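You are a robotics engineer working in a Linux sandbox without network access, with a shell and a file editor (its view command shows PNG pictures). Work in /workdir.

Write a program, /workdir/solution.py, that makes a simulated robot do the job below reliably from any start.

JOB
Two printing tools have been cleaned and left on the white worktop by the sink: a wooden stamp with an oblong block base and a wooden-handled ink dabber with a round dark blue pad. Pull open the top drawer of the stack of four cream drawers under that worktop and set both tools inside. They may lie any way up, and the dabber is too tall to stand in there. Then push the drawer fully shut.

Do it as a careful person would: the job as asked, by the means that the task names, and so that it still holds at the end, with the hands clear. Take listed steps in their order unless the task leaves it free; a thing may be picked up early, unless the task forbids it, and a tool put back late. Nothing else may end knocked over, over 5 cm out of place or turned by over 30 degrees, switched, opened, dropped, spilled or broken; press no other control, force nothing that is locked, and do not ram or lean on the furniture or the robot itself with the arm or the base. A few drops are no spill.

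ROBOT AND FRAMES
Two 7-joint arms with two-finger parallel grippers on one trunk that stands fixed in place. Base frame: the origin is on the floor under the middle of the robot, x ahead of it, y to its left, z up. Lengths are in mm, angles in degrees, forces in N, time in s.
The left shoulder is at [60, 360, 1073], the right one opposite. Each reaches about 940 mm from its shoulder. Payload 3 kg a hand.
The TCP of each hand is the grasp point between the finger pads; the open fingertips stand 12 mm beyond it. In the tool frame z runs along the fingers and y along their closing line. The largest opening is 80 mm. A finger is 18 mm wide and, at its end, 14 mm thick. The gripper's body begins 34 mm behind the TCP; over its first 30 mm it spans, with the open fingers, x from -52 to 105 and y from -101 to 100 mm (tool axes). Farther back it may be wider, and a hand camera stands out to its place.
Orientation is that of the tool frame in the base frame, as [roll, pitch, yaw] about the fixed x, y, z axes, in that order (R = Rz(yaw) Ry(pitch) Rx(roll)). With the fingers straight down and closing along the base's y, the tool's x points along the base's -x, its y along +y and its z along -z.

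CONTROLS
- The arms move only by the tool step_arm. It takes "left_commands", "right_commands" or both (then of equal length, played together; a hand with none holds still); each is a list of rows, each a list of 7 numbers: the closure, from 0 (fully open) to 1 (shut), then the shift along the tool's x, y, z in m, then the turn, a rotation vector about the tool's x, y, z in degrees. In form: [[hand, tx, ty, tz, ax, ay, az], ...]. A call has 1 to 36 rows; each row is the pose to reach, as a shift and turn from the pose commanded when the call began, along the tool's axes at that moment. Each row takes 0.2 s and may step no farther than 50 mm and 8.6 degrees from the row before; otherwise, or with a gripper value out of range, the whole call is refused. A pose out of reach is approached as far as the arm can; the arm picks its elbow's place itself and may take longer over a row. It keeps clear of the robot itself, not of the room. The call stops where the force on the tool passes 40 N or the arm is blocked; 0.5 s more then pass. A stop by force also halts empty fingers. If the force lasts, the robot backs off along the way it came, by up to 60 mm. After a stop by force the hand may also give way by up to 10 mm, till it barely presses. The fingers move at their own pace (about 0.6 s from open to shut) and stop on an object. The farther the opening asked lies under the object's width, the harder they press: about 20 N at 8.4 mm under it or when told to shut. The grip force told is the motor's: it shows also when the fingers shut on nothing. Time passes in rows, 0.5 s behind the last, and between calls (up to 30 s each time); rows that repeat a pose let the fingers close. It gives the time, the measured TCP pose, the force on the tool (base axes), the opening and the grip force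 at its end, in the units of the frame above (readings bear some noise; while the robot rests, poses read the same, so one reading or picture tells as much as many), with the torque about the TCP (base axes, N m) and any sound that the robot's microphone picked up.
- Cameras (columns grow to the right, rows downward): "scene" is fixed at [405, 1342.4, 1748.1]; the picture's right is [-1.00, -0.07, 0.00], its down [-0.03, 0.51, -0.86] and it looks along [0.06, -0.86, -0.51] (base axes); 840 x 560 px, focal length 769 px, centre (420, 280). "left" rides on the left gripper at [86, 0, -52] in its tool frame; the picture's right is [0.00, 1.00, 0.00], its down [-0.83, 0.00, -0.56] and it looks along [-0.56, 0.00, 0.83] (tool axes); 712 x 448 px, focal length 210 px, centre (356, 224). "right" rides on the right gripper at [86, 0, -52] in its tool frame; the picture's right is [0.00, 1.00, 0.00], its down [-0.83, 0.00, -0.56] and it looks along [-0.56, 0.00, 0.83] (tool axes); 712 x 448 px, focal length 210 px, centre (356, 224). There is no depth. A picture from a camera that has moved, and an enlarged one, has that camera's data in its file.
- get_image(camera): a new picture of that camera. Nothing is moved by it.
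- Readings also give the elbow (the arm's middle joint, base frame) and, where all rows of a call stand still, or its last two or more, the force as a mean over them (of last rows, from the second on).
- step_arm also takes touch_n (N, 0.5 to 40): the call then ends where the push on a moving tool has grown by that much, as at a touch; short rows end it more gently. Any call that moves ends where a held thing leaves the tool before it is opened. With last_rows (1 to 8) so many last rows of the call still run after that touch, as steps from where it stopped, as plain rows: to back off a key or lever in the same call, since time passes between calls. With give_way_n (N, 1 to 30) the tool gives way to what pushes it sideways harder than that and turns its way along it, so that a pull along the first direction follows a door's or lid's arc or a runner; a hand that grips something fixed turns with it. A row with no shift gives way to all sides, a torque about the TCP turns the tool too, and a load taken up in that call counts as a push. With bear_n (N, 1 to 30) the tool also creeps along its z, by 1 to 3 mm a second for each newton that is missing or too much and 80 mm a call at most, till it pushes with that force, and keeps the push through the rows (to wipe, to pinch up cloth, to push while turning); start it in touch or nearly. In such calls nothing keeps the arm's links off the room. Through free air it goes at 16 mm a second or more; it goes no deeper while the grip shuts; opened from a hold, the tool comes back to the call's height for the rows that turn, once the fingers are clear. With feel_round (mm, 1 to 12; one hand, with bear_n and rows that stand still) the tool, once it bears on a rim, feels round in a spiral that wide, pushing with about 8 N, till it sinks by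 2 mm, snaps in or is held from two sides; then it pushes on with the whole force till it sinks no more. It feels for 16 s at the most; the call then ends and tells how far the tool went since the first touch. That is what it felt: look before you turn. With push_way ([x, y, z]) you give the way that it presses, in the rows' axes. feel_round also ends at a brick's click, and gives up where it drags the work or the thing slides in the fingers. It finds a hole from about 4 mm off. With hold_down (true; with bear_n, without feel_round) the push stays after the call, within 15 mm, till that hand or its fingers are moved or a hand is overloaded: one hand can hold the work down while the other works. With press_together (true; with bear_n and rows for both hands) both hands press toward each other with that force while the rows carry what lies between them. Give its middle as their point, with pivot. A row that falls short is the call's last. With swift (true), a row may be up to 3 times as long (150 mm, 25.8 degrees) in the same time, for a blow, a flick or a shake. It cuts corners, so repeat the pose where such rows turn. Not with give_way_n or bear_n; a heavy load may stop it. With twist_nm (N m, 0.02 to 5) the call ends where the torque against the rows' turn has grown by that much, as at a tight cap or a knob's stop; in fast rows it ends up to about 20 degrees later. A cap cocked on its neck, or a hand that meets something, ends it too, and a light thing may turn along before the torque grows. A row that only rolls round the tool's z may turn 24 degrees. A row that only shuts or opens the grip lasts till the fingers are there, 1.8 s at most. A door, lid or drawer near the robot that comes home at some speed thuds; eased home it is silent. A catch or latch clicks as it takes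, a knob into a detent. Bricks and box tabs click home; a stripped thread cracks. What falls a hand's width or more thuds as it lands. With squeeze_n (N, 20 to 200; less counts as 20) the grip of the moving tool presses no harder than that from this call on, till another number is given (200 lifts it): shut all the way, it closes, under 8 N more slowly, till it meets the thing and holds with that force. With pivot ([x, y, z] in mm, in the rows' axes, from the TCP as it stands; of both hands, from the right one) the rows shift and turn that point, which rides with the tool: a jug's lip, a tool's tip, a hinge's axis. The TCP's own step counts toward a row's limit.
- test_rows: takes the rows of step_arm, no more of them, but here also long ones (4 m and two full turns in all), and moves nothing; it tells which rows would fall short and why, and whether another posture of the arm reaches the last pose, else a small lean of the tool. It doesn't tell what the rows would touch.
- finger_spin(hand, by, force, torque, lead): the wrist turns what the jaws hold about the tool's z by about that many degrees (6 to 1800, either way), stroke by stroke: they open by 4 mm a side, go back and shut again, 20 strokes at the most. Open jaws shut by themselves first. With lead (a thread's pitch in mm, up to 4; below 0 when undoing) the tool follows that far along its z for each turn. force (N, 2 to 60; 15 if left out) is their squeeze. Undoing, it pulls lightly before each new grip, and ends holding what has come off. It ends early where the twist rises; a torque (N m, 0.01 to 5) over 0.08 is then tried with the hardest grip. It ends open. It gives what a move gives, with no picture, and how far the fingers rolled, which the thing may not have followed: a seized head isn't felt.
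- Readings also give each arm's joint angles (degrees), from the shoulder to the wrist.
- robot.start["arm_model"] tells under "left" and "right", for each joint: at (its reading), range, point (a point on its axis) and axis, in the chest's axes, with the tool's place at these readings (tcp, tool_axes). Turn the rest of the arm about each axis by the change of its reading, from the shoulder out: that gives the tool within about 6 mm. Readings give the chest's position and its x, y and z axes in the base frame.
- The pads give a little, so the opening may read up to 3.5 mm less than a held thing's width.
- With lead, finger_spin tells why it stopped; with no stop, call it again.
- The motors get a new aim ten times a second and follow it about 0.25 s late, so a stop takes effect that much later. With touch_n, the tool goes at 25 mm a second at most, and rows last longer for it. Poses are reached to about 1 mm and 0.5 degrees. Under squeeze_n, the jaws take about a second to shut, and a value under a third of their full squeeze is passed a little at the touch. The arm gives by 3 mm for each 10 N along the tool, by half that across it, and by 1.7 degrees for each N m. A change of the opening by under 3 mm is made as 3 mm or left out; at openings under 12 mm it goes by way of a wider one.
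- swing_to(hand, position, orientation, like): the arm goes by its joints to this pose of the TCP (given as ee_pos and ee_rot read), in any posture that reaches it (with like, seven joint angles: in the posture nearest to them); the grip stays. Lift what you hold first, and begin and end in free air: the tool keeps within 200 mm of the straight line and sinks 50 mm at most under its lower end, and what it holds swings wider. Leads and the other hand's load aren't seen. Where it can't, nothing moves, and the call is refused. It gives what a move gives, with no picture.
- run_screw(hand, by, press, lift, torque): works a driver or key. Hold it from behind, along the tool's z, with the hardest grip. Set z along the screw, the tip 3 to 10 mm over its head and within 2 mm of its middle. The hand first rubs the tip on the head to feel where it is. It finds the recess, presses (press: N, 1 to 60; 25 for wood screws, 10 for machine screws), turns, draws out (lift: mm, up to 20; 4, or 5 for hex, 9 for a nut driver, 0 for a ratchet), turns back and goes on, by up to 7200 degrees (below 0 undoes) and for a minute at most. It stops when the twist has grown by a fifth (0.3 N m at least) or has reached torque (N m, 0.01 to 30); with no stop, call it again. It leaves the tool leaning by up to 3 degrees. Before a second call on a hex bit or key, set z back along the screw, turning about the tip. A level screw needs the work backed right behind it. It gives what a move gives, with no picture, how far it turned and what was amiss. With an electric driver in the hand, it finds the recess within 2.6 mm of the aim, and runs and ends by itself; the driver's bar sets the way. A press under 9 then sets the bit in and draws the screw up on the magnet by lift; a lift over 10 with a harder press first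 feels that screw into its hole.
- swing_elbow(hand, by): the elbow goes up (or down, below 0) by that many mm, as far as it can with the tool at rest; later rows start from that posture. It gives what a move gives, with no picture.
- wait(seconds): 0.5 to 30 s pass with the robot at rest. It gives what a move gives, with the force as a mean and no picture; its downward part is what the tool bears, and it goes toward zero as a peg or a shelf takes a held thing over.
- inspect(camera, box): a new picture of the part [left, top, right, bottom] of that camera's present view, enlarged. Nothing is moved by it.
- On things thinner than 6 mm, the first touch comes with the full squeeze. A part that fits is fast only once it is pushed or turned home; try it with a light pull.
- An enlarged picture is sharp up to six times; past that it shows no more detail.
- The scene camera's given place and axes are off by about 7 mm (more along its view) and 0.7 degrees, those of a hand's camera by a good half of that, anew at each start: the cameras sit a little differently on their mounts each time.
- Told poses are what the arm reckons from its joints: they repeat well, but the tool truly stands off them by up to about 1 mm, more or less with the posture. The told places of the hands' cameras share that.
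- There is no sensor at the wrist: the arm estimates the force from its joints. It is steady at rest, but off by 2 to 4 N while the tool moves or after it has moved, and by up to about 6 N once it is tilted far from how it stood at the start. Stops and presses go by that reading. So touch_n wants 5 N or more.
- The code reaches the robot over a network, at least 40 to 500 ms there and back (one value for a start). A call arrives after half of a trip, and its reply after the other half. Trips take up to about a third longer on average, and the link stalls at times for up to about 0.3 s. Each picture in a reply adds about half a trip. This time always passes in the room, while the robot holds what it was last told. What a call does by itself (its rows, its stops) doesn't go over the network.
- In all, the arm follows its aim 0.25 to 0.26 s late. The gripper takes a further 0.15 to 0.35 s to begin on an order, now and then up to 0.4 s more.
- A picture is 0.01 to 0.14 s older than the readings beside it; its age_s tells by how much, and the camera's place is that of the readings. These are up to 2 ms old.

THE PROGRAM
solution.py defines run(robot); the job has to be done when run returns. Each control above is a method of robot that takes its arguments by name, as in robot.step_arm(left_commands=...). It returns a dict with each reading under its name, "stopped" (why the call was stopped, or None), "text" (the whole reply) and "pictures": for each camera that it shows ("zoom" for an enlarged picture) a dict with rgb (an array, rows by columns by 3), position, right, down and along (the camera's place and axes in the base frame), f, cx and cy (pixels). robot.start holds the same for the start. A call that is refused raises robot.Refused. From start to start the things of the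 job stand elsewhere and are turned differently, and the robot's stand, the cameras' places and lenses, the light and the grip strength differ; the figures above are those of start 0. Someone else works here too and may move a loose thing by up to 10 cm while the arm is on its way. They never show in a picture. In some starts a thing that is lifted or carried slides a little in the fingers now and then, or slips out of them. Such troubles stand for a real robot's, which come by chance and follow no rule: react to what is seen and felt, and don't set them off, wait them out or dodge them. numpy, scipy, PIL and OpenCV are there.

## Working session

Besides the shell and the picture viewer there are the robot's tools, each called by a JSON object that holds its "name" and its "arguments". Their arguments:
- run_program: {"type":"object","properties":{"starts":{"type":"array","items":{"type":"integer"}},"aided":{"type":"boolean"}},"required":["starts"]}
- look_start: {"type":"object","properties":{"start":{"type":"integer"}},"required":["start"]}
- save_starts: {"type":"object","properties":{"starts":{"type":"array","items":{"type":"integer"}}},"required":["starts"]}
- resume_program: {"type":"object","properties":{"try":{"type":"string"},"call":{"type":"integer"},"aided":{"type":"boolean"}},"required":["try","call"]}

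Start 0 reads:
time_s: 0.0
left_ee_pos: [583.7, 363.9, 1150.5]
left_ee_rot: [180.0, 0.0, 180.0]
left_force: [0.0, 0.0, 0.0]
left_torque: [0.0, 0.0, 0.0]
left_finger_gap: 79.9
left_gripper_force: 0.0
left_joint angles: [0.0, -6.7, -0.4, 114.6, -0.1, 72.2, -0.4]
left_elbow: [105.0, 361.2, 1396.1]
right_ee_pos: [533.2, -150.4, 1171.3]
right_ee_rot: [-180.0, 0.0, -180.0]
right_force: [0.0, 0.0, 0.0]
right_torque: [0.0, 0.0, 0.0]
right_finger_gap: 79.9
right_gripper_force: 0.0
right_joint angles: [17.9, -8.1, 5.6, 113.0, 0.9, 75.1, 23.2]
right_elbow: [93.1, -341.1, 1397.0]
chest position: [-0.1, -0.1, 1073.1]
chest axes: [[1.0, 0.0, 0.0], [0.0, 1.0, 0.0], [0.0, 0.0, 1.0]]
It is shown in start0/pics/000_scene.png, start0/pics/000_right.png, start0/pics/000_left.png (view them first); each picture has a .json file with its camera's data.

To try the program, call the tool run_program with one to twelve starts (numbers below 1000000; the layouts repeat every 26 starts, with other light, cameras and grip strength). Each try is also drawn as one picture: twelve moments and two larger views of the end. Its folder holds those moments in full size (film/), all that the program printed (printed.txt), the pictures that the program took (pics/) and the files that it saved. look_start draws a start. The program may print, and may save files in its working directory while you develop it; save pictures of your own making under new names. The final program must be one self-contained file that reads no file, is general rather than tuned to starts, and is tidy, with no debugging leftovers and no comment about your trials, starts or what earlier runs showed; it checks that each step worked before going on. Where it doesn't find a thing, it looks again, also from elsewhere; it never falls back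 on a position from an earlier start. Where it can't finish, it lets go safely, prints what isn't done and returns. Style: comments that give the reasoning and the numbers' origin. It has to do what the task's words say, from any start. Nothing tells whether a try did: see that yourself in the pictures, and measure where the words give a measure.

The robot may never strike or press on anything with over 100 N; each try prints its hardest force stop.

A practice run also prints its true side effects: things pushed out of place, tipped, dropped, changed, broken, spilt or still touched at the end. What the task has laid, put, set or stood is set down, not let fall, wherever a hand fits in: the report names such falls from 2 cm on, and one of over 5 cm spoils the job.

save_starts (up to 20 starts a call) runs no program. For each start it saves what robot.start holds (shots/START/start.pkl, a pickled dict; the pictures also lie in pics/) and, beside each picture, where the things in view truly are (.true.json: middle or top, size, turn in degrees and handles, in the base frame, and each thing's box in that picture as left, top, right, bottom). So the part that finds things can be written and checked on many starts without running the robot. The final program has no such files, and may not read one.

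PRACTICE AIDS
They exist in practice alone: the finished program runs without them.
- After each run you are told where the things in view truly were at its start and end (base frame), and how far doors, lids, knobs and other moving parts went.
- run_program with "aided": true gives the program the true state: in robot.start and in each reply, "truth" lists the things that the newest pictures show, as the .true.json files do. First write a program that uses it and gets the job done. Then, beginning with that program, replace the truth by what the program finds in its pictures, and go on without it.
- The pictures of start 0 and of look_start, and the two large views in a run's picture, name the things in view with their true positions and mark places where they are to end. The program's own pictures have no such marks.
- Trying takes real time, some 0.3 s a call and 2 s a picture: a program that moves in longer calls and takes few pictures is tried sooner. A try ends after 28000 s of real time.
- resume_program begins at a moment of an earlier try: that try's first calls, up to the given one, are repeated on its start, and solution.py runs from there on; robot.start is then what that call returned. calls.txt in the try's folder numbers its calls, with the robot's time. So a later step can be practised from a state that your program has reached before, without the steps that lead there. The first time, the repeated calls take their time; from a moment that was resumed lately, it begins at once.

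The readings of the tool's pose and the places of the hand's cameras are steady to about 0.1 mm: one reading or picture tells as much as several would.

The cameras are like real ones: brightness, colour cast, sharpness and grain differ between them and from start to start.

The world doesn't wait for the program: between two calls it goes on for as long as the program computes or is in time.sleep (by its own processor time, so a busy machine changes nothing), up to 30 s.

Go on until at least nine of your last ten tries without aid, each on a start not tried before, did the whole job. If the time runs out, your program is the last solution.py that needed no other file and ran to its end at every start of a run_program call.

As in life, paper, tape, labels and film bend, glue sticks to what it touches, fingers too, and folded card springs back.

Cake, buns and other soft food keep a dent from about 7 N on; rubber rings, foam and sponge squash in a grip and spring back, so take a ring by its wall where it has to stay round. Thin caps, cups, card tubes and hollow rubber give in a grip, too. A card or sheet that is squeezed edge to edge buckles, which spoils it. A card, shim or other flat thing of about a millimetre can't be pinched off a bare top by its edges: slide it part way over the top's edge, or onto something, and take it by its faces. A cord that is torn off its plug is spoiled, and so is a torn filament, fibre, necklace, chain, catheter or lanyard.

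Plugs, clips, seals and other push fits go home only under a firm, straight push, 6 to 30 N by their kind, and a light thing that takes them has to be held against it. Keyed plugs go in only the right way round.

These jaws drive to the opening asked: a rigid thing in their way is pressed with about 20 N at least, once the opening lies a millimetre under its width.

```bash
cd /workdir; ls -laR . | head -60; for f in start0/pics/*.json; do echo $f; cat $f; echo; done; nproc; free -g; python3 -V; pip list 2>/dev/null
```

```text
.:
total 16
drwxr-xr-x  4 agent agent 4096 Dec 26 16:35 .
drwxr-xr-x 22 root  root  4096 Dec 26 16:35 ..
drwxr-xr-x  2 agent agent 4096 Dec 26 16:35 pics
drwxr-xr-x  3 agent agent 4096 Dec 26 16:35 start0

./pics:
total 8
drwxr-xr-x 2 agent agent 4096 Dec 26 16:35 .
drwxr-xr-x 4 agent agent 4096 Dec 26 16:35 ..

./start0:
total 12
drwxr-xr-x 3 agent agent 4096 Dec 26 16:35 .
drwxr-xr-x 4 agent agent 4096 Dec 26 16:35 ..
drwxr-xr-x 2 agent agent 4096 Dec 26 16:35 pics

./start0/pics:
total 1516
drwxr-xr-x 2 agent agent   4096 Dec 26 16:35 .
drwxr-xr-x 3 agent agent   4096 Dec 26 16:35 ..
-rw-r--r-- 1 agent agent    193 Jan  1  1970 000_left.json
-rw-r--r-- 1 agent agent 420081 Jan  1  1970 000_left.png
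-rw-r--r-- 1 agent agent    193 Jan  1  1970 000_right.json
-rw-r--r-- 1 agent agent 455093 Jan  1  1970 000_right.png
-rw-r--r-- 1 agent agent    198 Jan  1  1970 000_scene.json
-rw-r--r-- 1 agent agent 649023 Jan  1  1970 000_scene.png
start0/pics/000_left.json
{"position": [497.0, 363.7, 1201.3], "right": [-0.0004, 1.0, 0.001], "down": [0.8261, -0.0002, 0.5636], "along": [0.5636, 0.0009, -0.8261], "f": 209.6, "cx": 356.0, "cy": 224.0, "age_s": 0.095}
start0/pics/000_right.json
{"position": [447.7, -151.4, 1223.7], "right": [0.0002, 1.0, 0.0013], "down": [0.8267, -0.0009, 0.5628], "along": [0.5628, 0.001, -0.8267], "f": 209.6, "cx": 356.0, "cy": 224.0, "age_s": 0.091}
start0/pics/000_scene.json
{"position": [405.0, 1342.4, 1748.1], "right": [-0.9978, -0.0666, 0.0], "down": [-0.0338, 0.5071, -0.8612], "along": [0.0574, -0.8593, -0.5082], "f": 769.3, "cx": 420.0, "cy": 280.0, "age_s": 0.114}
2
               total        used        free      shared  buff/cache   available
Mem:               3           0           3           0           0           3
Swap:              0           0           0
Python 3.13.15
```

View /workdir/start0/pics/000_scene.png

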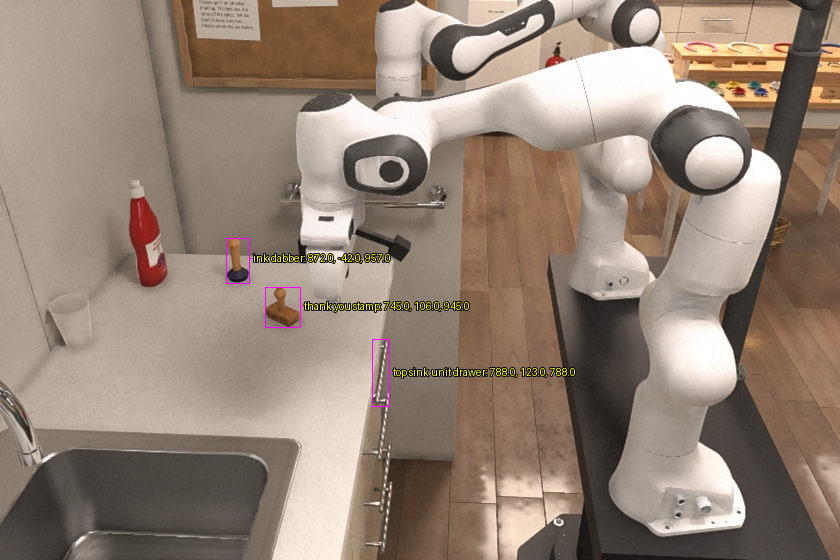

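View /workdir/start0/pics/000_right.png

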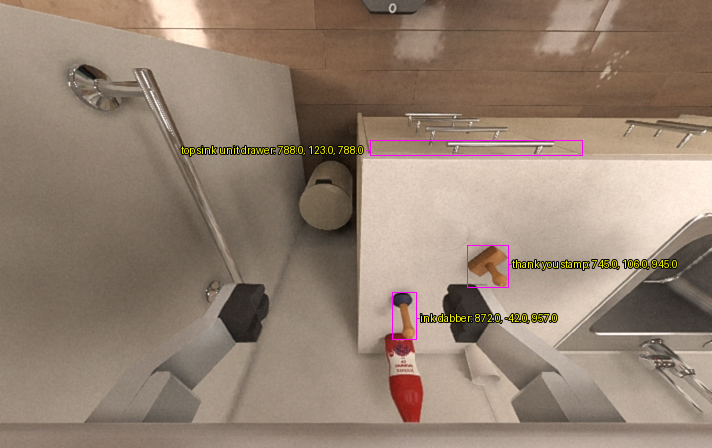

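View /workdir/start0/pics/000_left.png

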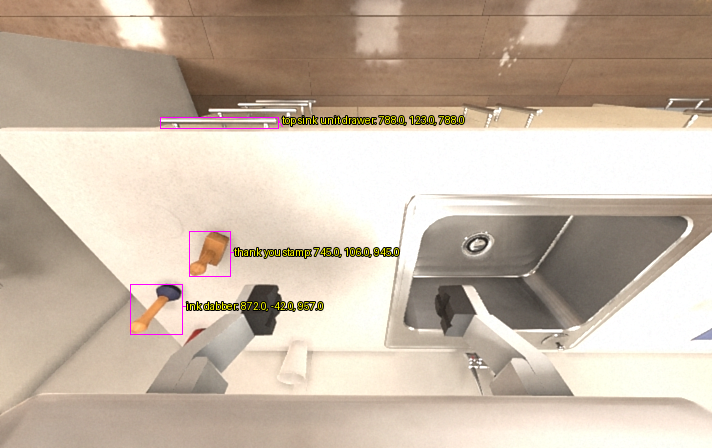

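{"name": "save_starts", "arguments": {"starts": [0,1,2,3,4,5,6,7,8,9,10,11,12,13,14,15,16,17,18,19]}}

```text
shots/0: start.pkl, pics/000_scene.true.json, pics/000_right.true.json, pics/000_left.true.json
shots/1: start.pkl, pics/000_scene.true.json, pics/000_right.true.json, pics/000_left.true.json
shots/2: start.pkl, pics/000_scene.true.json, pics/000_right.true.json, pics/000_left.true.json
shots/3: start.pkl, pics/000_scene.true.json, pics/000_right.true.json, pics/000_left.true.json
shots/4: start.pkl, pics/000_scene.true.json, pics/000_right.true.json, pics/000_left.true.json
shots/5: start.pkl, pics/000_scene.true.json, pics/000_right.true.json, pics/000_left.true.json
shots/6: start.pkl, pics/000_scene.true.json, pics/000_right.true.json, pics/000_left.true.json
shots/7: start.pkl, pics/000_scene.true.json, pics/000_right.true.json, pics/000_left.true.json
shots/8: start.pkl, pics/000_scene.true.json, pics/000_right.true.json, pics/000_left.true.json
shots/9: start.pkl, pics/000_scene.true.json, pics/000_right.true.json, pics/000_left.true.json
shots/10: start.pkl, pics/000_scene.true.json, pics/000_right.true.json, pics/000_left.true.json
shots/11: start.pkl, pics/000_scene.true.json, pics/000_right.true.json, pics/000_left.true.json
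shots/12: start.pkl, pics/000_scene.true.json, pics/000_right.true.json, pics/000_left.true.json
shots/13: start.pkl, pics/000_scene.true.json, pics/000_right.true.json, pics/000_left.true.json
shots/14: start.pkl, pics/000_scene.true.json, pics/000_right.true.json, pics/000_left.true.json
shots/15: start.pkl, pics/000_scene.true.json, pics/000_right.true.json, pics/000_left.true.json
shots/16: start.pkl, pics/000_scene.true.json, pics/000_right.true.json, pics/000_left.true.json
shots/17: start.pkl, pics/000_scene.true.json, pics/000_right.true.json, pics/000_left.true.json
shots/18: start.pkl, pics/000_scene.true.json, pics/000_right.true.json, pics/000_left.true.json
shots/19: start.pkl, pics/000_scene.true.json, pics/000_right.true.json, pics/000_left.true.json
```

```bash
cd /workdir; ls -R shots/0; for f in shots/0/pics/*.true.json; do echo $f; cat $f; echo; done; python3 -c "
import pickle
d=pickle.load(open('shots/0/start.pkl','rb'))
for k,v in d.items():
    if k=='pictures':
        for c,p in v.items(): print(c,{a:(b if a!='rgb' else b.shape) for a,b in p.items()})
    else: print(k,':',v)
"; python3 -c "import numpy, scipy, cv2, PIL; print(numpy.__version__, scipy.__version__, cv2.__version__, PIL.__version__)"; python3 -c "import matplotlib" ; python3 -c "import sklearn"
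```

```text
shots/0:
pics
start.pkl

shots/0/pics:
000_left.json
000_left.png
000_left.true.json
000_right.json
000_right.png
000_right.true.json
000_scene.json
000_scene.png
000_scene.true.json
shots/0/pics/000_left.true.json
{"time_s": 0.0, "things": [{"name": "top sink unit drawer", "centre": [788.0, 123.0, 788.0], "handles": [[552.0, 123.0, 805.0]], "moves": "slides", "axis": [-1.0, 0.0, 0.0], "now": 0.0, "shut_open": [0.0, 455.0], "box": [160, 117, 278, 128]}, {"name": "thank you stamp", "centre": [745.0, 106.0, 945.0], "size": [64.0, 32.0, 70.0], "yaw": 147.0, "tilt": 0, "foot_top_z": [910.0, 980.0], "box": [189, 231, 230, 276]}, {"name": "ink dabber", "centre": [872.0, -42.0, 957.0], "size": [48.0, 48.0, 95.0], "yaw": 164.0, "tilt": 0, "foot_top_z": [910.0, 1005.0], "box": [130, 284, 182, 334]}]}
shots/0/pics/000_right.true.json
{"time_s": 0.0, "things": [{"name": "top sink unit drawer", "centre": [788.0, 123.0, 788.0], "handles": [[552.0, 123.0, 805.0]], "moves": "slides", "axis": [-1.0, 0.0, 0.0], "now": 0.0, "shut_open": [0.0, 455.0], "box": [370, 140, 582, 155]}, {"name": "thank you stamp", "centre": [745.0, 106.0, 945.0], "size": [64.0, 32.0, 70.0], "yaw": 147.0, "tilt": 0, "foot_top_z": [910.0, 980.0], "box": [467, 245, 508, 287]}, {"name": "ink dabber", "centre": [872.0, -42.0, 957.0], "size": [48.0, 48.0, 95.0], "yaw": 164.0, "tilt": 0, "foot_top_z": [910.0, 1005.0], "box": [392, 292, 416, 339]}]}
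shots/0/pics/000_scene.true.json
{"time_s": 0.0, "things": [{"name": "top sink unit drawer", "centre": [788.0, 123.0, 788.0], "handles": [[552.0, 123.0, 805.0]], "moves": "slides", "axis": [-1.0, 0.0, 0.0], "now": 0.0, "shut_open": [0.0, 455.0], "box": [372, 339, 389, 406]}, {"name": "thank you stamp", "centre": [745.0, 106.0, 945.0], "size": [64.0, 32.0, 70.0], "yaw": 147.0, "tilt": 0, "foot_top_z": [910.0, 980.0], "box": [265, 287, 300, 327]}, {"name": "ink dabber", "centre": [872.0, -42.0, 957.0], "size": [48.0, 48.0, 95.0], "yaw": 164.0, "tilt": 0, "foot_top_z": [910.0, 1005.0], "box": [226, 238, 249, 283]}]}
stopped : None
text : time_s: 0.0
left_ee_pos: [583.7, 363.9, 1150.5]
left_ee_rot: [180.0, 0.0, 180.0]
left_force: [0.0, 0.0, 0.0]
left_torque: [0.0, 0.0, 0.0]
left_finger_gap: 79.9
left_gripper_force: 0.0
left_joint angles: [0.0, -6.7, -0.4, 114.6, -0.1, 72.2, -0.4]
left_elbow: [105.0, 361.2, 1396.1]
right_ee_pos: [533.2, -150.4, 1171.3]
right_ee_rot: [-180.0, 0.0, -180.0]
right_force: [0.0, 0.0, 0.0]
right_torque: [0.0, 0.0, 0.0]
right_finger_gap: 79.9
right_gripper_force: 0.0
right_joint angles: [17.9, -8.1, 5.6, 113.0, 0.9, 75.1, 23.2]
right_elbow: [93.1, -341.1, 1397.0]
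chest position: [-0.1, -0.1, 1073.1]
chest axes: [[1.0, 0.0, 0.0], [0.0, 1.0, 0.0], [0.0, 0.0, 1.0]]
time_s : 0.0
left_ee_pos : [583.7, 363.9, 1150.5]
left_ee_rot : [180.0, 0.0, 180.0]
left_force : [0.0, 0.0, 0.0]
left_torque : [0.0, 0.0, 0.0]
left_finger_gap : 79.9
left_gripper_force : 0.0
left_joint angles : [0.0, -6.7, -0.4, 114.6, -0.1, 72.2, -0.4]
left_elbow : [105.0, 361.2, 1396.1]
right_ee_pos : [533.2, -150.4, 1171.3]
right_ee_rot : [-180.0, 0.0, -180.0]
right_force : [0.0, 0.0, 0.0]
right_torque : [0.0, 0.0, 0.0]
right_finger_gap : 79.9
right_gripper_force : 0.0
right_joint angles : [17.9, -8.1, 5.6, 113.0, 0.9, 75.1, 23.2]
right_elbow : [93.1, -341.1, 1397.0]
chest position : [-0.1, -0.1, 1073.1]
chest axes : [[1.0, 0.0, 0.0], [0.0, 1.0, 0.0], [0.0, 0.0, 1.0]]
scene {'position': array([ 405. , 1342.4, 1748.1]), 'right': array([-0.9978, -0.0666,  0.    ]), 'down': array([-0.0338,  0.5071, -0.8612]), 'along': array([ 0.0574, -0.8593, -0.5082]), 'f': 769.3, 'cx': 420.0, 'cy': 280.0, 'age_s': 0.114, 'rgb': (560, 840, 3)}
right {'position': array([ 447.7, -151.4, 1223.7]), 'right': array([2.0e-04, 1.0e+00, 1.3e-03]), 'down': array([ 0.8267, -0.0009,  0.5628]), 'along': array([ 0.5628,  0.001 , -0.8267]), 'f': 209.6, 'cx': 356.0, 'cy': 224.0, 'age_s': 0.091, 'rgb': (448, 712, 3)}
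left {'position': array([ 497. ,  363.7, 1201.3]), 'right': array([-4.e-04,  1.e+00,  1.e-03]), 'down': array([ 8.261e-01, -2.000e-04,  5.636e-01]), 'along': array([ 0.5636,  0.0009, -0.8261]), 'f': 209.6, 'cx': 356.0, 'cy': 224.0, 'age_s': 0.095, 'rgb': (448, 712, 3)}
arm_model : {'left': {'at': [0.0, -6.71, -0.42, 114.55, -0.06, 72.17, -0.37], 'range': [[-164.0, 164.0], [-99.0, 99.0], [-164.0, 164.0], [6.0, 174.0], [-164.0, 164.0], [-33.0, 179.0], [-209.0, 119.0]], 'point': [[60.0, 360.0, 0.0], [60.0, 360.0, 0.0], [23.1, 360.0, 313.8], [105.0, 360.6, 323.5], [495.8, 363.4, 284.4], [495.8, 363.4, 284.4], [583.8, 364.0, 177.4]], 'axis': [[0.0, 0.0, -1.0], [0.0001, 1.0, 0.0], [0.1169, 0.0, -0.9931], [-0.0072, 1.0, -0.0009], [-0.9519, -0.0066, 0.3063], [-0.0069, 1.0, 0.0002], [0.0001, -0.0002, 1.0]], 'slides': [False, False, False, False, False, False, False], 'tcp': [583.8, 364.0, 77.4], 'tool_axes': [[-1.0, -0.0005, 0.0001], [-0.0005, 1.0, 0.0002], [-0.0001, 0.0002, -1.0]]}, 'right': {'at': [17.89, -8.1, 5.62, 112.98, 0.87, 75.1, 23.22], 'range': [[-164.0, 164.0], [-99.0, 99.0], [-164.0, 164.0], [6.0, 174.0], [-164.0, 164.0], [-33.0, 179.0], [-209.0, 119.0]], 'point': [[60.0, -360.0, 0.0], [60.0, -360.0, 0.0], [17.6, -373.7, 312.8], [92.5, -341.0, 324.4], [452.5, -185.1, 305.2], [452.5, -185.1, 305.2], [533.3, -150.3, 198.2]], 'axis': [[0.0, 0.0, 1.0], [-0.3072, 0.9516, 0.0], [-0.1341, -0.0433, 0.99], [-0.398, 0.9173, -0.0138], [0.8878, 0.3814, -0.2575], [-0.3945, 0.9189, 0.0009], [-0.0008, 0.0007, -1.0]], 'slides': [False, False, False, False, False, False, False], 'tcp': [533.2, -150.2, 98.2], 'tool_axes': [[-1.0, -0.0001, 0.0008], [-0.0001, 1.0, 0.0007], [-0.0008, 0.0007, -1.0]]}}
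2.3.5 1.16.1 4.12.0 12.3.0Traceback (most recent call last):
  File "<string>", line 1, in <module>
    import matplotlib
ModuleNotFoundError: No module named 'matplotlib'
Traceback (most recent call last):
  File "<string>", line 1, in <module>
    import sklearn
ModuleNotFoundError: No module named 'sklearn'
```

{"name": "save_starts", "arguments": {"starts": [20,21,22,23,24,25,26,27,28,29,30,31,32,33,34,35,36,37,38,39]}}

```text
shots/20: start.pkl, pics/000_scene.true.json, pics/000_right.true.json, pics/000_left.true.json
shots/21: start.pkl, pics/000_scene.true.json, pics/000_right.true.json, pics/000_left.true.json
shots/22: start.pkl, pics/000_scene.true.json, pics/000_right.true.json, pics/000_left.true.json
shots/23: start.pkl, pics/000_scene.true.json, pics/000_right.true.json, pics/000_left.true.json
shots/24: start.pkl, pics/000_scene.true.json, pics/000_right.true.json, pics/000_left.true.json
shots/25: start.pkl, pics/000_scene.true.json, pics/000_right.true.json, pics/000_left.true.json
shots/26: start.pkl, pics/000_scene.true.json, pics/000_right.true.json, pics/000_left.true.json
shots/27: start.pkl, pics/000_scene.true.json, pics/000_right.true.json, pics/000_left.true.json
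shots/28: start.pkl, pics/000_scene.true.json, pics/000_right.true.json, pics/000_left.true.json
shots/29: start.pkl, pics/000_scene.true.json, pics/000_right.true.json, pics/000_left.true.json
shots/30: start.pkl, pics/000_scene.true.json, pics/000_right.true.json, pics/000_left.true.json
shots/31: start.pkl, pics/000_scene.true.json, pics/000_right.true.json, pics/000_left.true.json
shots/32: start.pkl, pics/000_scene.true.json, pics/000_right.true.json, pics/000_left.true.json
shots/33: start.pkl, pics/000_scene.true.json, pics/000_right.true.json, pics/000_left.true.json
shots/34: start.pkl, pics/000_scene.true.json, pics/000_right.true.json, pics/000_left.true.json
shots/35: start.pkl, pics/000_scene.true.json, pics/000_right.true.json, pics/000_left.true.json
shots/36: start.pkl, pics/000_scene.true.json, pics/000_right.true.json, pics/000_left.true.json
shots/37: start.pkl, pics/000_scene.true.json, pics/000_right.true.json, pics/000_left.true.json
shots/38: start.pkl, pics/000_scene.true.json, pics/000_right.true.json, pics/000_left.true.json
shots/39: start.pkl, pics/000_scene.true.json, pics/000_right.true.json, pics/000_left.true.json
```

```bash
cd /workdir; cat > summ.py <<'E'
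import json,pickle,glob,os,sys
import numpy as np
for s in sorted(int(x) for x in os.listdir('shots')):
    d=pickle.load(open(f'shots/{s}/start.pkl','rb'))
    T={};seen={}
    for c in ('scene','left','right'):
        for t in json.load(open(f'shots/{s}/pics/000_{c}.true.json'))['things']:
            T[t['name']]=t; seen.setdefault(t['name'],'');seen[t['name']]+=c[0]
    o=f"{s:2d} "
    for n,t in sorted(T.items()):
        if 'handles' in t: o+=f"{n[:8]} c{t['centre']} h{t['handles']} ax{t['axis']} {t['shut_open']} {t['now']} "
        else: o+=f"{n[:5]} {[int(v) for v in t['centre']]} {[int(v) for v in t['size']]} y{t['yaw']:.0f} t{t['tilt']} "
        o+=seen[n]+' | '
    print(o.replace('.0',''))
    print('      L',d['left_ee_pos'],d['left_ee_rot'],'R',d['right_ee_pos'],d['right_ee_rot'],'cam',d['pictures']['scene']['position'],d['pictures']['scene']['f'],d['pictures']['left']['f'], d['chest position'])
E
python3 summ.py
```

```text
 0 ink d [872, -42, 957] [48, 48, 95] y164 t0 slr | thank [745, 106, 945] [64, 32, 70] y147 t0 slr | top sink c[788, 123, 788] h[[552, 123, 805]] ax[-1, 0, 0] [0, 455] 0 slr | 
      L [583.7, 363.9, 1150.5] [180.0, 0.0, 180.0] R [533.2, -150.4, 1171.3] [-180.0, 0.0, -180.0] cam [ 405.  1342.4 1748.1] 769.3 209.6 [-0.1, -0.1, 1073.1]
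 1 ink d [681, -89, 957] [48, 48, 95] y-79 t0 slr | thank [844, 80, 945] [64, 32, 70] y42 t0 slr | top sink c[838, 73, 788] h[[602, 73, 805]] ax[-1, 0, 0] [0, 455] 0 slr | 
      L [475.8, 297.6, 1216.1] [-180.0, 0.0, 180.0] R [536.2, -138.9, 1206.2] [180.0, 0.0, -180.0] cam [  59.4 -746.5 1559.2] 769.3 209.6 [-0.0, -0.1, 1073.1]
 2 ink d [773, -297, 957] [48, 48, 95] y156 t0 slr | thank [684, -84, 945] [64, 32, 70] y62 t0 slr | top sink c[788, -77, 788] h[[552, -77, 805]] ax[-1, 0, 0] [0, 455] 0 slr | 
      L [540.7, 126.6, 1125.5] [180.0, 0.0, 180.0] R [480.2, -296.3, 1196.9] [179.9, 0.0, 180.0] cam [ 392.4  834.4 1558.3] 769.3 209.6 [0.1, 0.1, 1072.9]
 3 ink d [597, -164, 957] [48, 48, 95] y40 t0 slr | thank [704, -17, 945] [64, 32, 70] y-53 t0 slr | top sink c[788, -77, 788] h[[552, -77, 805]] ax[-1, 0, 0] [0, 455] 0 slr | 
      L [498.6, 128.6, 1206.7] [179.9, -0.1, -179.9] R [566.1, -391.4, 1134.9] [-180.0, 0.0, -180.0] cam [  13.2  920.8 1852.9] 769.3 209.6 [-0.1, -0.2, 1072.8]
 4 ink d [528, -138, 957] [48, 48, 95] y-156 t0 slr | plast [870, 150, 952] [71, 68, 83] y90 t0 slr | thank [531, 129, 945] [64, 32, 70] y54 t0 slr | top sink c[738, 73, 788] h[[502, 73, 805]] ax[-1, 0, 0] [0, 455] 0 slr | washi [1000, -80, 1022] [78, 50, 225] y-90 t0 slr | 
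      L [507.8, 329.4, 1118.7] [-180.0, 0.0, -180.0] R [610.0, -121.4, 1181.5] [180.0, 0.0, -179.9] cam [-228.8  770.4 1544.2] 769.3 209.6 [0.1, 0.0, 1073.0]
 5 ink d [672, -129, 957] [48, 48, 95] y97 t0 slr | thank [529, 116, 945] [64, 32, 70] y27 t0 slr | top sink c[738, -77, 788] h[[502, -77, 805]] ax[-1, 0, 0] [0, 455] 0 slr | 
      L [613.6, 167.4, 1199.1] [180.0, 0.0, 180.0] R [489.9, -345.9, 1140.9] [180.0, 0.1, -180.0] cam [ 339.  -264.6 2074.5] 769.3 209.6 [0.1, -0.1, 1073.0]
 6 ink d [622, -207, 957] [48, 48, 95] y31 t0 slr | plast [960, 55, 952] [71, 68, 83] y90 t0 slr | thank [736, -80, 945] [64, 32, 70] y69 t0 slr | top sink c[738, 23, 788] h[[502, 23, 805]] ax[-1, 0, 0] [0, 455] 0 slr | 
      L [637.7, 150.2, 1186.0] [180.0, 0.0, -180.0] R [470.2, -255.3, 1124.6] [-179.9, -0.2, -179.8] cam [ 786.8  695.7 1747.2] 769.3 209.6 [0.2, -0.1, 1072.9]
 7 ink d [856, -144, 957] [48, 48, 95] y118 t0 slr | plast [1010, 85, 952] [71, 68, 83] y90 t0 slr | thank [809, -57, 945] [64, 32, 70] y153 t0 slr | top sink c[788, -27, 788] h[[552, -27, 805]] ax[-1, 0, 0] [0, 455] 0 slr | 
      L [666.9, 204.8, 1198.1] [-180.0, 0.0, -179.9] R [612.7, -280.0, 1170.2] [-180.0, 0.0, -179.9] cam [  64.4  753.5 1632.1] 735.5 209.6 [0.1, 0.0, 1072.8]
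 8 ink d [693, -22, 957] [48, 48, 95] y65 t0 slr | thank [571, 182, 945] [64, 32, 70] y-138 t0 slr | top sink c[738, 23, 788] h[[502, 23, 805]] ax[-1, 0, 0] [0, 455] 0 slr | washi [1000, -130, 1022] [78, 50, 225] y-90 t0 slr | 
      L [483.6, 284.6, 1158.6] [180.0, -0.1, 180.0] R [633.9, -251.1, 1129.1] [180.0, 0.0, 180.0] cam [-367.3  972.9 1733.3] 769.3 209.6 [0.0, 0.1, 1073.0]
 9 ink d [818, -290, 957] [48, 48, 95] y-48 t0 slr | thank [708, 11, 945] [64, 32, 70] y-153 t0 slr | top sink c[738, -127, 788] h[[502, -127, 805]] ax[-1, 0, 0] [0, 455] 0 slr | 
      L [598.5, 86.2, 1198.5] [-180.0, 0.0, 180.0] R [502.1, -409.5, 1177.0] [180.0, 0.0, -180.0] cam [ 108.5 -416.4 2001.5] 673.1 209.6 [0.0, -0.1, 1073.1]
10 ink d [551, -93, 957] [48, 48, 95] y71 t0 slr | thank [529, -7, 945] [64, 32, 70] y57 t0 slr | top sink c[738, 73, 788] h[[502, 73, 805]] ax[-1, 0, 0] [0, 455] 0 slr | 
      L [518.4, 299.2, 1110.8] [-179.8, -0.1, -179.9] R [541.7, -169.9, 1203.0] [-180.0, 0.0, -180.0] cam [ 132.3    7.  2049.7] 569.8 209.6 [0.0, -0.1, 1073.2]
11 ink d [796, 11, 957] [48, 48, 95] y-126 t0 slr | thank [883, 39, 945] [64, 32, 70] y1 t0 slr | top sink c[788, -177, 788] h[[552, -177, 805]] ax[-1, 0, 0] [0, 455] 0 slr | 
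      L [597.3, 90.4, 1200.0] [-180.0, 0.0, -180.0] R [432.6, -283.7, 1219.4] [-180.0, 0.0, 180.0] cam [  108.6 -1029.2  1560.6] 769.3 209.6 [0.1, 0.1, 1072.9]
12 ink d [673, -20, 957] [48, 48, 95] y-77 t0 slr | thank [583, 102, 945] [64, 32, 70] y81 t0 slr | top sink c[788, -27, 788] h[[552, -27, 805]] ax[-1, 0, 0] [0, 455] 0 slr | 
      L [554.4, 194.5, 1153.3] [180.0, 0.0, -180.0] R [566.3, -304.7, 1174.4] [-180.0, 0.0, -180.0] cam [ 494.2  769.9 1717.8] 769.3 209.6 [-0.0, -0.1, 1073.0]
13 ink d [749, -170, 957] [48, 48, 95] y57 t0 slr | thank [859, 104, 945] [64, 32, 70] y-70 t0 slr | top sink c[738, -127, 788] h[[502, -127, 805]] ax[-1, 0, 0] [0, 455] 0 slr | 
      L [561.4, 101.5, 1159.9] [180.0, 0.1, 180.0] R [523.4, -331.6, 1219.3] [-180.0, 0.0, -180.0] cam [  20.7 -253.3 2018.6] 459.2 209.6 [-0.1, -0.1, 1073.1]
14 ink d [681, -23, 957] [48, 48, 95] y-119 t0 slr | plast [960, 22, 952] [71, 68, 83] y90 t0 slr | thank [644, 149, 945] [64, 32, 70] y160 t0 slr | top sink c[738, 23, 788] h[[502, 23, 805]] ax[-1, 0, 0] [0, 455] 0 slr | washi [1000, -130, 1022] [78, 50, 225] y-90 t0 slr | 
      L [517.8, 244.5, 1183.4] [180.0, 0.0, 180.0] R [580.7, -139.8, 1128.4] [180.0, 0.0, -180.0] cam [ 343.6  867.8 1718.6] 769.3 209.6 [-0.1, -0.0, 1073.0]
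15 ink d [596, -605, 957] [48, 48, 95] y-48 t0 slr | thank [578, -437, 945] [64, 32, 70] y-77 t0 slr | top sink c[503, -541, 788] h[[336, -374, 805]] ax[-0.71, 0.71, 0] [0, 455] 0 slr | washi [580, -835, 1022] [78, 50, 225] y-135 t0 slr | 
      L [334.0, -35.1, 1177.2] [180.0, 0.0, 180.0] R [399.5, -493.9, 1205.9] [179.8, -0.2, 179.8] cam [ 711.   497.3 2137.7] 769.3 209.6 [0.0, 0.1, 1073.2]
16 ink d [795, -100, 957] [48, 48, 95] y-121 t0 slr | thank [816, 7, 945] [64, 32, 70] y-89 t0 slr | top sink c[788, -77, 788] h[[552, -77, 805]] ax[-1, 0, 0] [0, 455] 0 slr | 
      L [605.8, 218.7, 1220.6] [-180.0, 0.0, -180.0] R [492.8, -251.3, 1115.8] [-180.0, -0.1, -180.0] cam [ 102.7 -752.4 1764.1] 769.3 209.6 [0.0, -0.1, 1073.0]
17 ink d [748, -212, 957] [48, 48, 95] y-38 t0 slr | thank [724, 75, 945] [64, 32, 70] y-47 t0 slr | top sink c[839, -127, 788] h[[602, -127, 805]] ax[-1, 0, 0] [0, 455] 0 slr | 
      L [567.3, 161.0, 1184.3] [-180.0, 0.0, -179.9] R [440.4, -329.9, 1163.3] [-179.9, 0.0, -179.8] cam [ 287.7 -906.5 1707.7] 769.3 209.6 [0.0, -0.1, 1073.1]
18 ink d [445, -610, 957] [48, 48, 95] y-104 t0 slr | thank [599, -391, 945] [64, 32, 70] y-55 t0 slr | top sink c[538, -506, 788] h[[371, -339, 805]] ax[-0.71, 0.71, 0] [0, 455] 0 slr | 
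      L [485.2, -12.7, 1204.6] [180.0, 0.0, 180.0] R [355.7, -376.7, 1150.0] [180.0, 0.1, 179.9] cam [1052.7  504.4 2054.6] 769.3 209.6 [-0.0, 0.1, 1073.0]
19 ink d [651, -133, 957] [48, 48, 95] y-162 t0 slr | plast [854, 0, 952] [71, 68, 83] y90 t0 slr | thank [589, 104, 945] [64, 32, 70] y-156 t0 slr | top sink c[738, -77, 788] h[[502, -77, 805]] ax[-1, 0, 0] [0, 455] 0 slr | 
      L [492.7, 152.6, 1158.3] [180.0, -0.1, -180.0] R [487.4, -275.9, 1213.0] [-180.0, 0.0, 179.9] cam [ 118.7  821.3 1586.9] 769.3 209.6 [0.0, -0.0, 1073.0]
20 ink d [487, -363, 957] [48, 48, 95] y-177 t0 slr | plast [660, -589, 952] [71, 68, 83] y45 t0 slr | thank [605, -334, 945] [64, 32, 70] y150 t0 slr | top sink c[503, -541, 788] h[[336, -374, 805]] ax[-0.71, 0.71, 0] [0, 455] 0 slr | 
      L [331.9, -48.0, 1177.0] [-180.0, 0.0, 179.9] R [351.9, -400.9, 1214.9] [179.9, 0.0, 179.9] cam [ 385.5  858.8 1867.1] 769.3 209.6 [0.2, 0.2, 1072.8]
21 ink d [705, -31, 957] [48, 48, 95] y-58 t0 slr | thank [796, 33, 945] [64, 32, 70] y86 t0 slr | top sink c[838, -27, 788] h[[602, -27, 805]] ax[-1, 0, 0] [0, 455] 0 slr | 
      L [528.2, 243.4, 1208.1] [-179.9, 0.1, 180.0] R [524.1, -291.7, 1186.5] [-180.0, 0.0, 180.0] cam [ 486.   823.9 1702.3] 769.3 209.6 [0.1, -0.0, 1073.0]
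22 ink d [620, -298, 957] [48, 48, 95] y-147 t0 slr | plast [940, 0, 952] [71, 68, 83] y90 t0 slr | thank [600, -110, 945] [64, 32, 70] y-154 t0 slr | top sink c[788, -77, 788] h[[552, -77, 805]] ax[-1, 0, 0] [0, 455] 0 slr | 
      L [566.3, 87.1, 1174.2] [-179.9, 0.0, -179.9] R [462.5, -420.3, 1186.2] [180.0, 0.0, -180.0] cam [ 195.5 -939.6 1674.9] 769.3 209.6 [-0.0, 0.1, 1073.0]
23 ink d [765, -163, 957] [48, 48, 95] y42 t0 slr | thank [799, 147, 945] [64, 32, 70] y145 t0 slr | top sink c[839, -127, 788] h[[602, -127, 805]] ax[-1, 0, 0] [0, 455] 0 slr | 
      L [496.8, 140.3, 1130.8] [-180.0, 0.0, -179.9] R [482.5, -338.0, 1211.5] [-180.0, 0.0, 180.0] cam [ 407.6  886.6 1546.8] 754.9 209.6 [0.1, -0.2, 1073.0]
24 ink d [709, -112, 957] [48, 48, 95] y68 t0 slr | thank [734, 90, 945] [64, 32, 70] y-152 t0 slr | top sink c[738, 23, 788] h[[502, 23, 805]] ax[-1, 0, 0] [0, 455] 0 slr | 
      L [643.8, 232.0, 1124.1] [180.0, 0.0, 180.0] R [565.8, -252.7, 1128.8] [-180.0, 0.0, 180.0] cam [ 799.4  680.9 1763.7] 769.3 209.6 [-0.2, -0.1, 1073.0]
25 ink d [804, 95, 957] [48, 48, 95] y-144 t0 slr | thank [548, 289, 945] [64, 32, 70] y-64 t0 slr | top sink c[753, 362, 788] h[[586, 194, 805]] ax[-0.71, -0.71, 0] [0, 455] 0 slr | 
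      L [425.1, 351.3, 1168.6] [180.0, -0.1, -179.9] R [631.3, -60.7, 1196.2] [-180.0, -0.1, 179.9] cam [ 575.2 -783.3 1552.7] 768.3 209.6 [-0.1, -0.2, 1073.0]
26 ink d [872, -42, 957] [48, 48, 95] y164 t0 slr | thank [745, 106, 945] [64, 32, 70] y147 t0 slr | top sink c[788, 123, 788] h[[552, 123, 805]] ax[-1, 0, 0] [0, 455] 0 slr | 
      L [520.1, 405.1, 1135.8] [180.0, 0.0, -179.9] R [634.2, -208.7, 1133.6] [-180.0, 0.0, 180.0] cam [  72.1  141.9 2005.8] 483.5 209.6 [-0.1, -0.2, 1073.2]
27 ink d [681, -89, 957] [48, 48, 95] y-79 t0 slr | thank [844, 80, 945] [64, 32, 70] y42 t0 slr | top sink c[838, 73, 788] h[[602, 73, 805]] ax[-1, 0, 0] [0, 455] 0 slr | 
      L [593.1, 278.7, 1133.6] [180.0, 0.0, -179.9] R [622.3, -175.5, 1145.1] [-180.0, 0.0, -179.9] cam [  64.6 1093.  1881.7] 769.3 209.6 [-0.2, -0.1, 1073.1]
28 ink d [773, -297, 957] [48, 48, 95] y156 t0 slr | thank [684, -84, 945] [64, 32, 70] y62 t0 slr | top sink c[788, -77, 788] h[[552, -77, 805]] ax[-1, 0, 0] [0, 455] 0 slr | 
      L [514.8, 125.3, 1210.0] [180.0, 0.0, 180.0] R [531.4, -346.5, 1114.9] [180.0, 0.1, -179.9] cam [ 388.2  633.5 1788.1] 769.3 209.6 [0.0, 0.0, 1073.0]
29 ink d [597, -164, 957] [48, 48, 95] y40 t0 slr | thank [704, -17, 945] [64, 32, 70] y-53 t0 slr | top sink c[788, -77, 788] h[[552, -77, 805]] ax[-1, 0, 0] [0, 455] 0 slr | 
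      L [555.2, 107.6, 1171.5] [-180.0, 0.0, 180.0] R [458.2, -281.7, 1170.4] [-180.0, 0.0, -180.0] cam [ 100.1  946.  1945.2] 769.3 209.6 [-0.0, -0.1, 1072.9]
30 ink d [528, -138, 957] [48, 48, 95] y-156 t0 slr | plast [870, 150, 952] [71, 68, 83] y90 t0 slr | thank [531, 129, 945] [64, 32, 70] y54 t0 slr | top sink c[738, 73, 788] h[[502, 73, 805]] ax[-1, 0, 0] [0, 455] 0 slr | washi [1000, -80, 1022] [78, 50, 225] y-90 t0 slr | 
      L [495.0, 276.1, 1136.5] [180.0, 0.1, 180.0] R [632.2, -219.9, 1122.1] [-180.0, 0.0, 180.0] cam [ -84.9 1094.  1813.6] 769.3 209.6 [-0.1, 0.1, 1073.0]
31 ink d [672, -129, 957] [48, 48, 95] y97 t0 slr | thank [529, 116, 945] [64, 32, 70] y27 t0 slr | top sink c[738, -77, 788] h[[502, -77, 805]] ax[-1, 0, 0] [0, 455] 0 slr | 
      L [494.3, 154.3, 1138.5] [-180.0, 0.0, 180.0] R [538.2, -324.6, 1113.9] [-180.0, 0.0, 180.0] cam [ 339.4  797.6 1646.4] 769.3 209.6 [0.0, 0.2, 1072.9]
32 ink d [622, -207, 957] [48, 48, 95] y31 t0 slr | plast [960, 55, 952] [71, 68, 83] y90 t0 slr | thank [736, -80, 945] [64, 32, 70] y69 t0 slr | top sink c[738, 23, 788] h[[502, 23, 805]] ax[-1, 0, 0] [0, 455] 0 slr | 
      L [653.0, 175.8, 1218.4] [180.0, 0.0, -180.0] R [516.9, -205.6, 1179.8] [180.0, -0.1, 180.0] cam [ 360.2  833.8 1695.8] 769.3 209.6 [0.1, -0.0, 1072.9]
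33 ink d [856, -144, 957] [48, 48, 95] y118 t0 slr | thank [809, -57, 945] [64, 32, 70] y153 t0 slr | top sink c[788, -27, 788] h[[552, -27, 805]] ax[-1, 0, 0] [0, 455] 0 slr | 
      L [547.9, 116.1, 1129.1] [180.0, 0.0, -180.0] R [595.3, -332.8, 1211.2] [-180.0, 0.0, -180.0] cam [ 114.9  915.4 1965.5] 769.3 209.6 [0.1, 0.0, 1073.0]
34 ink d [693, -22, 957] [48, 48, 95] y65 t0 slr | plast [960, 136, 952] [71, 68, 83] y90 t0 slr | thank [571, 182, 945] [64, 32, 70] y-138 t0 slr | top sink c[738, 23, 788] h[[502, 23, 805]] ax[-1, 0, 0] [0, 455] 0 slr | washi [1000, -130, 1022] [78, 50, 225] y-90 t0 slr | 
      L [591.8, 256.9, 1129.3] [179.9, -0.2, -179.9] R [647.6, -224.1, 1190.2] [-180.0, -0.1, -180.0] cam [-569.  1264.8 1920.6] 769.3 209.6 [0.0, -0.1, 1072.8]
35 ink d [818, -290, 957] [48, 48, 95] y-48 t0 slr | plast [960, -85, 952] [71, 68, 83] y90 t0 slr | thank [708, 11, 945] [64, 32, 70] y-153 t0 slr | top sink c[738, -127, 788] h[[502, -127, 805]] ax[-1, 0, 0] [0, 455] 0 slr | 
      L [637.3, 51.2, 1207.4] [180.0, 0.0, -180.0] R [491.7, -316.8, 1174.7] [-180.0, 0.1, 180.0] cam [ 301.8  756.7 1638.3] 769.3 209.6 [-0.1, -0.0, 1073.0]
36 ink d [551, -93, 957] [48, 48, 95] y71 t0 slr | thank [529, -7, 945] [64, 32, 70] y57 t0 slr | top sink c[738, 73, 788] h[[502, 73, 805]] ax[-1, 0, 0] [0, 455] 0 slr | 
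      L [471.4, 224.6, 1195.2] [179.9, 0.0, 179.9] R [495.9, -187.8, 1182.8] [179.8, 0.0, 180.0] cam [ 318.2   77.3 2081.2] 769.3 209.6 [-0.1, -0.1, 1073.0]
37 ink d [796, 11, 957] [48, 48, 95] y-126 t0 slr | plast [1010, 54, 952] [71, 68, 83] y90 t0 slr | thank [883, 39, 945] [64, 32, 70] y1 t0 slr | top sink c[788, -177, 788] h[[552, -177, 805]] ax[-1, 0, 0] [0, 455] 0 slr | 
      L [623.0, 114.3, 1162.3] [-180.0, 0.0, 179.9] R [492.3, -405.3, 1191.1] [180.0, 0.0, -180.0] cam [ 415.2  727.4 1682.6] 769.3 209.6 [0.1, -0.1, 1072.9]
38 ink d [673, -20, 957] [48, 48, 95] y-77 t0 slr | thank [583, 102, 945] [64, 32, 70] y81 t0 slr | top sink c[788, -27, 788] h[[552, -27, 805]] ax[-1, 0, 0] [0, 455] 0 slr | 
      L [582.5, 176.4, 1147.9] [180.0, 0.1, -180.0] R [495.8, -227.3, 1193.4] [-180.0, 0.0, -180.0] cam [ 254.9 1566.5 1919.1] 769.3 209.6 [0.1, -0.0, 1073.2]
39 ink d [749, -170, 957] [48, 48, 95] y57 t0 slr | thank [859, 104, 945] [64, 32, 70] y-70 t0 slr | top sink c[738, -127, 788] h[[502, -127, 805]] ax[-1, 0, 0] [0, 455] 0 slr | 
      L [539.6, 159.1, 1135.1] [180.0, 0.0, 179.9] R [564.5, -339.4, 1183.3] [180.0, 0.0, 180.0] cam [ -23.1 -871.4 1642.3] 769.3 209.6 [-0.0, -0.0, 1072.9]
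```

```bash
cd /workdir; mkdir -p dev; cat > dev/sheet.py <<'E'
import sys,cv2,numpy as np
def sheet(paths,out,cols,scale=1.0,labels=None):
    ims=[]
    for i,p in enumerate(paths):
        im=cv2.imread(p) if isinstance(p,str) else p
        im=cv2.resize(im,None,fx=scale,fy=scale,interpolation=cv2.INTER_AREA if scale<1 else cv2.INTER_CUBIC)
        if labels: cv2.putText(im,str(labels[i]),(5,20),0,0.7,(0,255,255),2)
        ims.append(im)
    h=max(i.shape[0] for i in ims);w=max(i.shape[1] for i in ims)
    rows=-(-len(ims)//cols)
    S=np.zeros((rows*h,cols*w,3),np.uint8)
    for k,im in enumerate(ims):
        r,c=divmod(k,cols);S[r*h:r*h+im.shape[0],c*w:c*w+im.shape[1]]=im
    cv2.imwrite(out,S)
E
python3 -c "
import sys; sys.path.insert(0,'dev')
from sheet import sheet
L=[1,4,5,10,11,13,15,18,20,22,23,25]
sheet([f'shots/{s}/pics/000_scene.png' for s in L],'dev/a.png',3,0.7,L)
sheet([f'shots/{s}/pics/000_right.png' for s in L],'dev/b.png',3,0.85,L)
"
```

```text
(no output)
```

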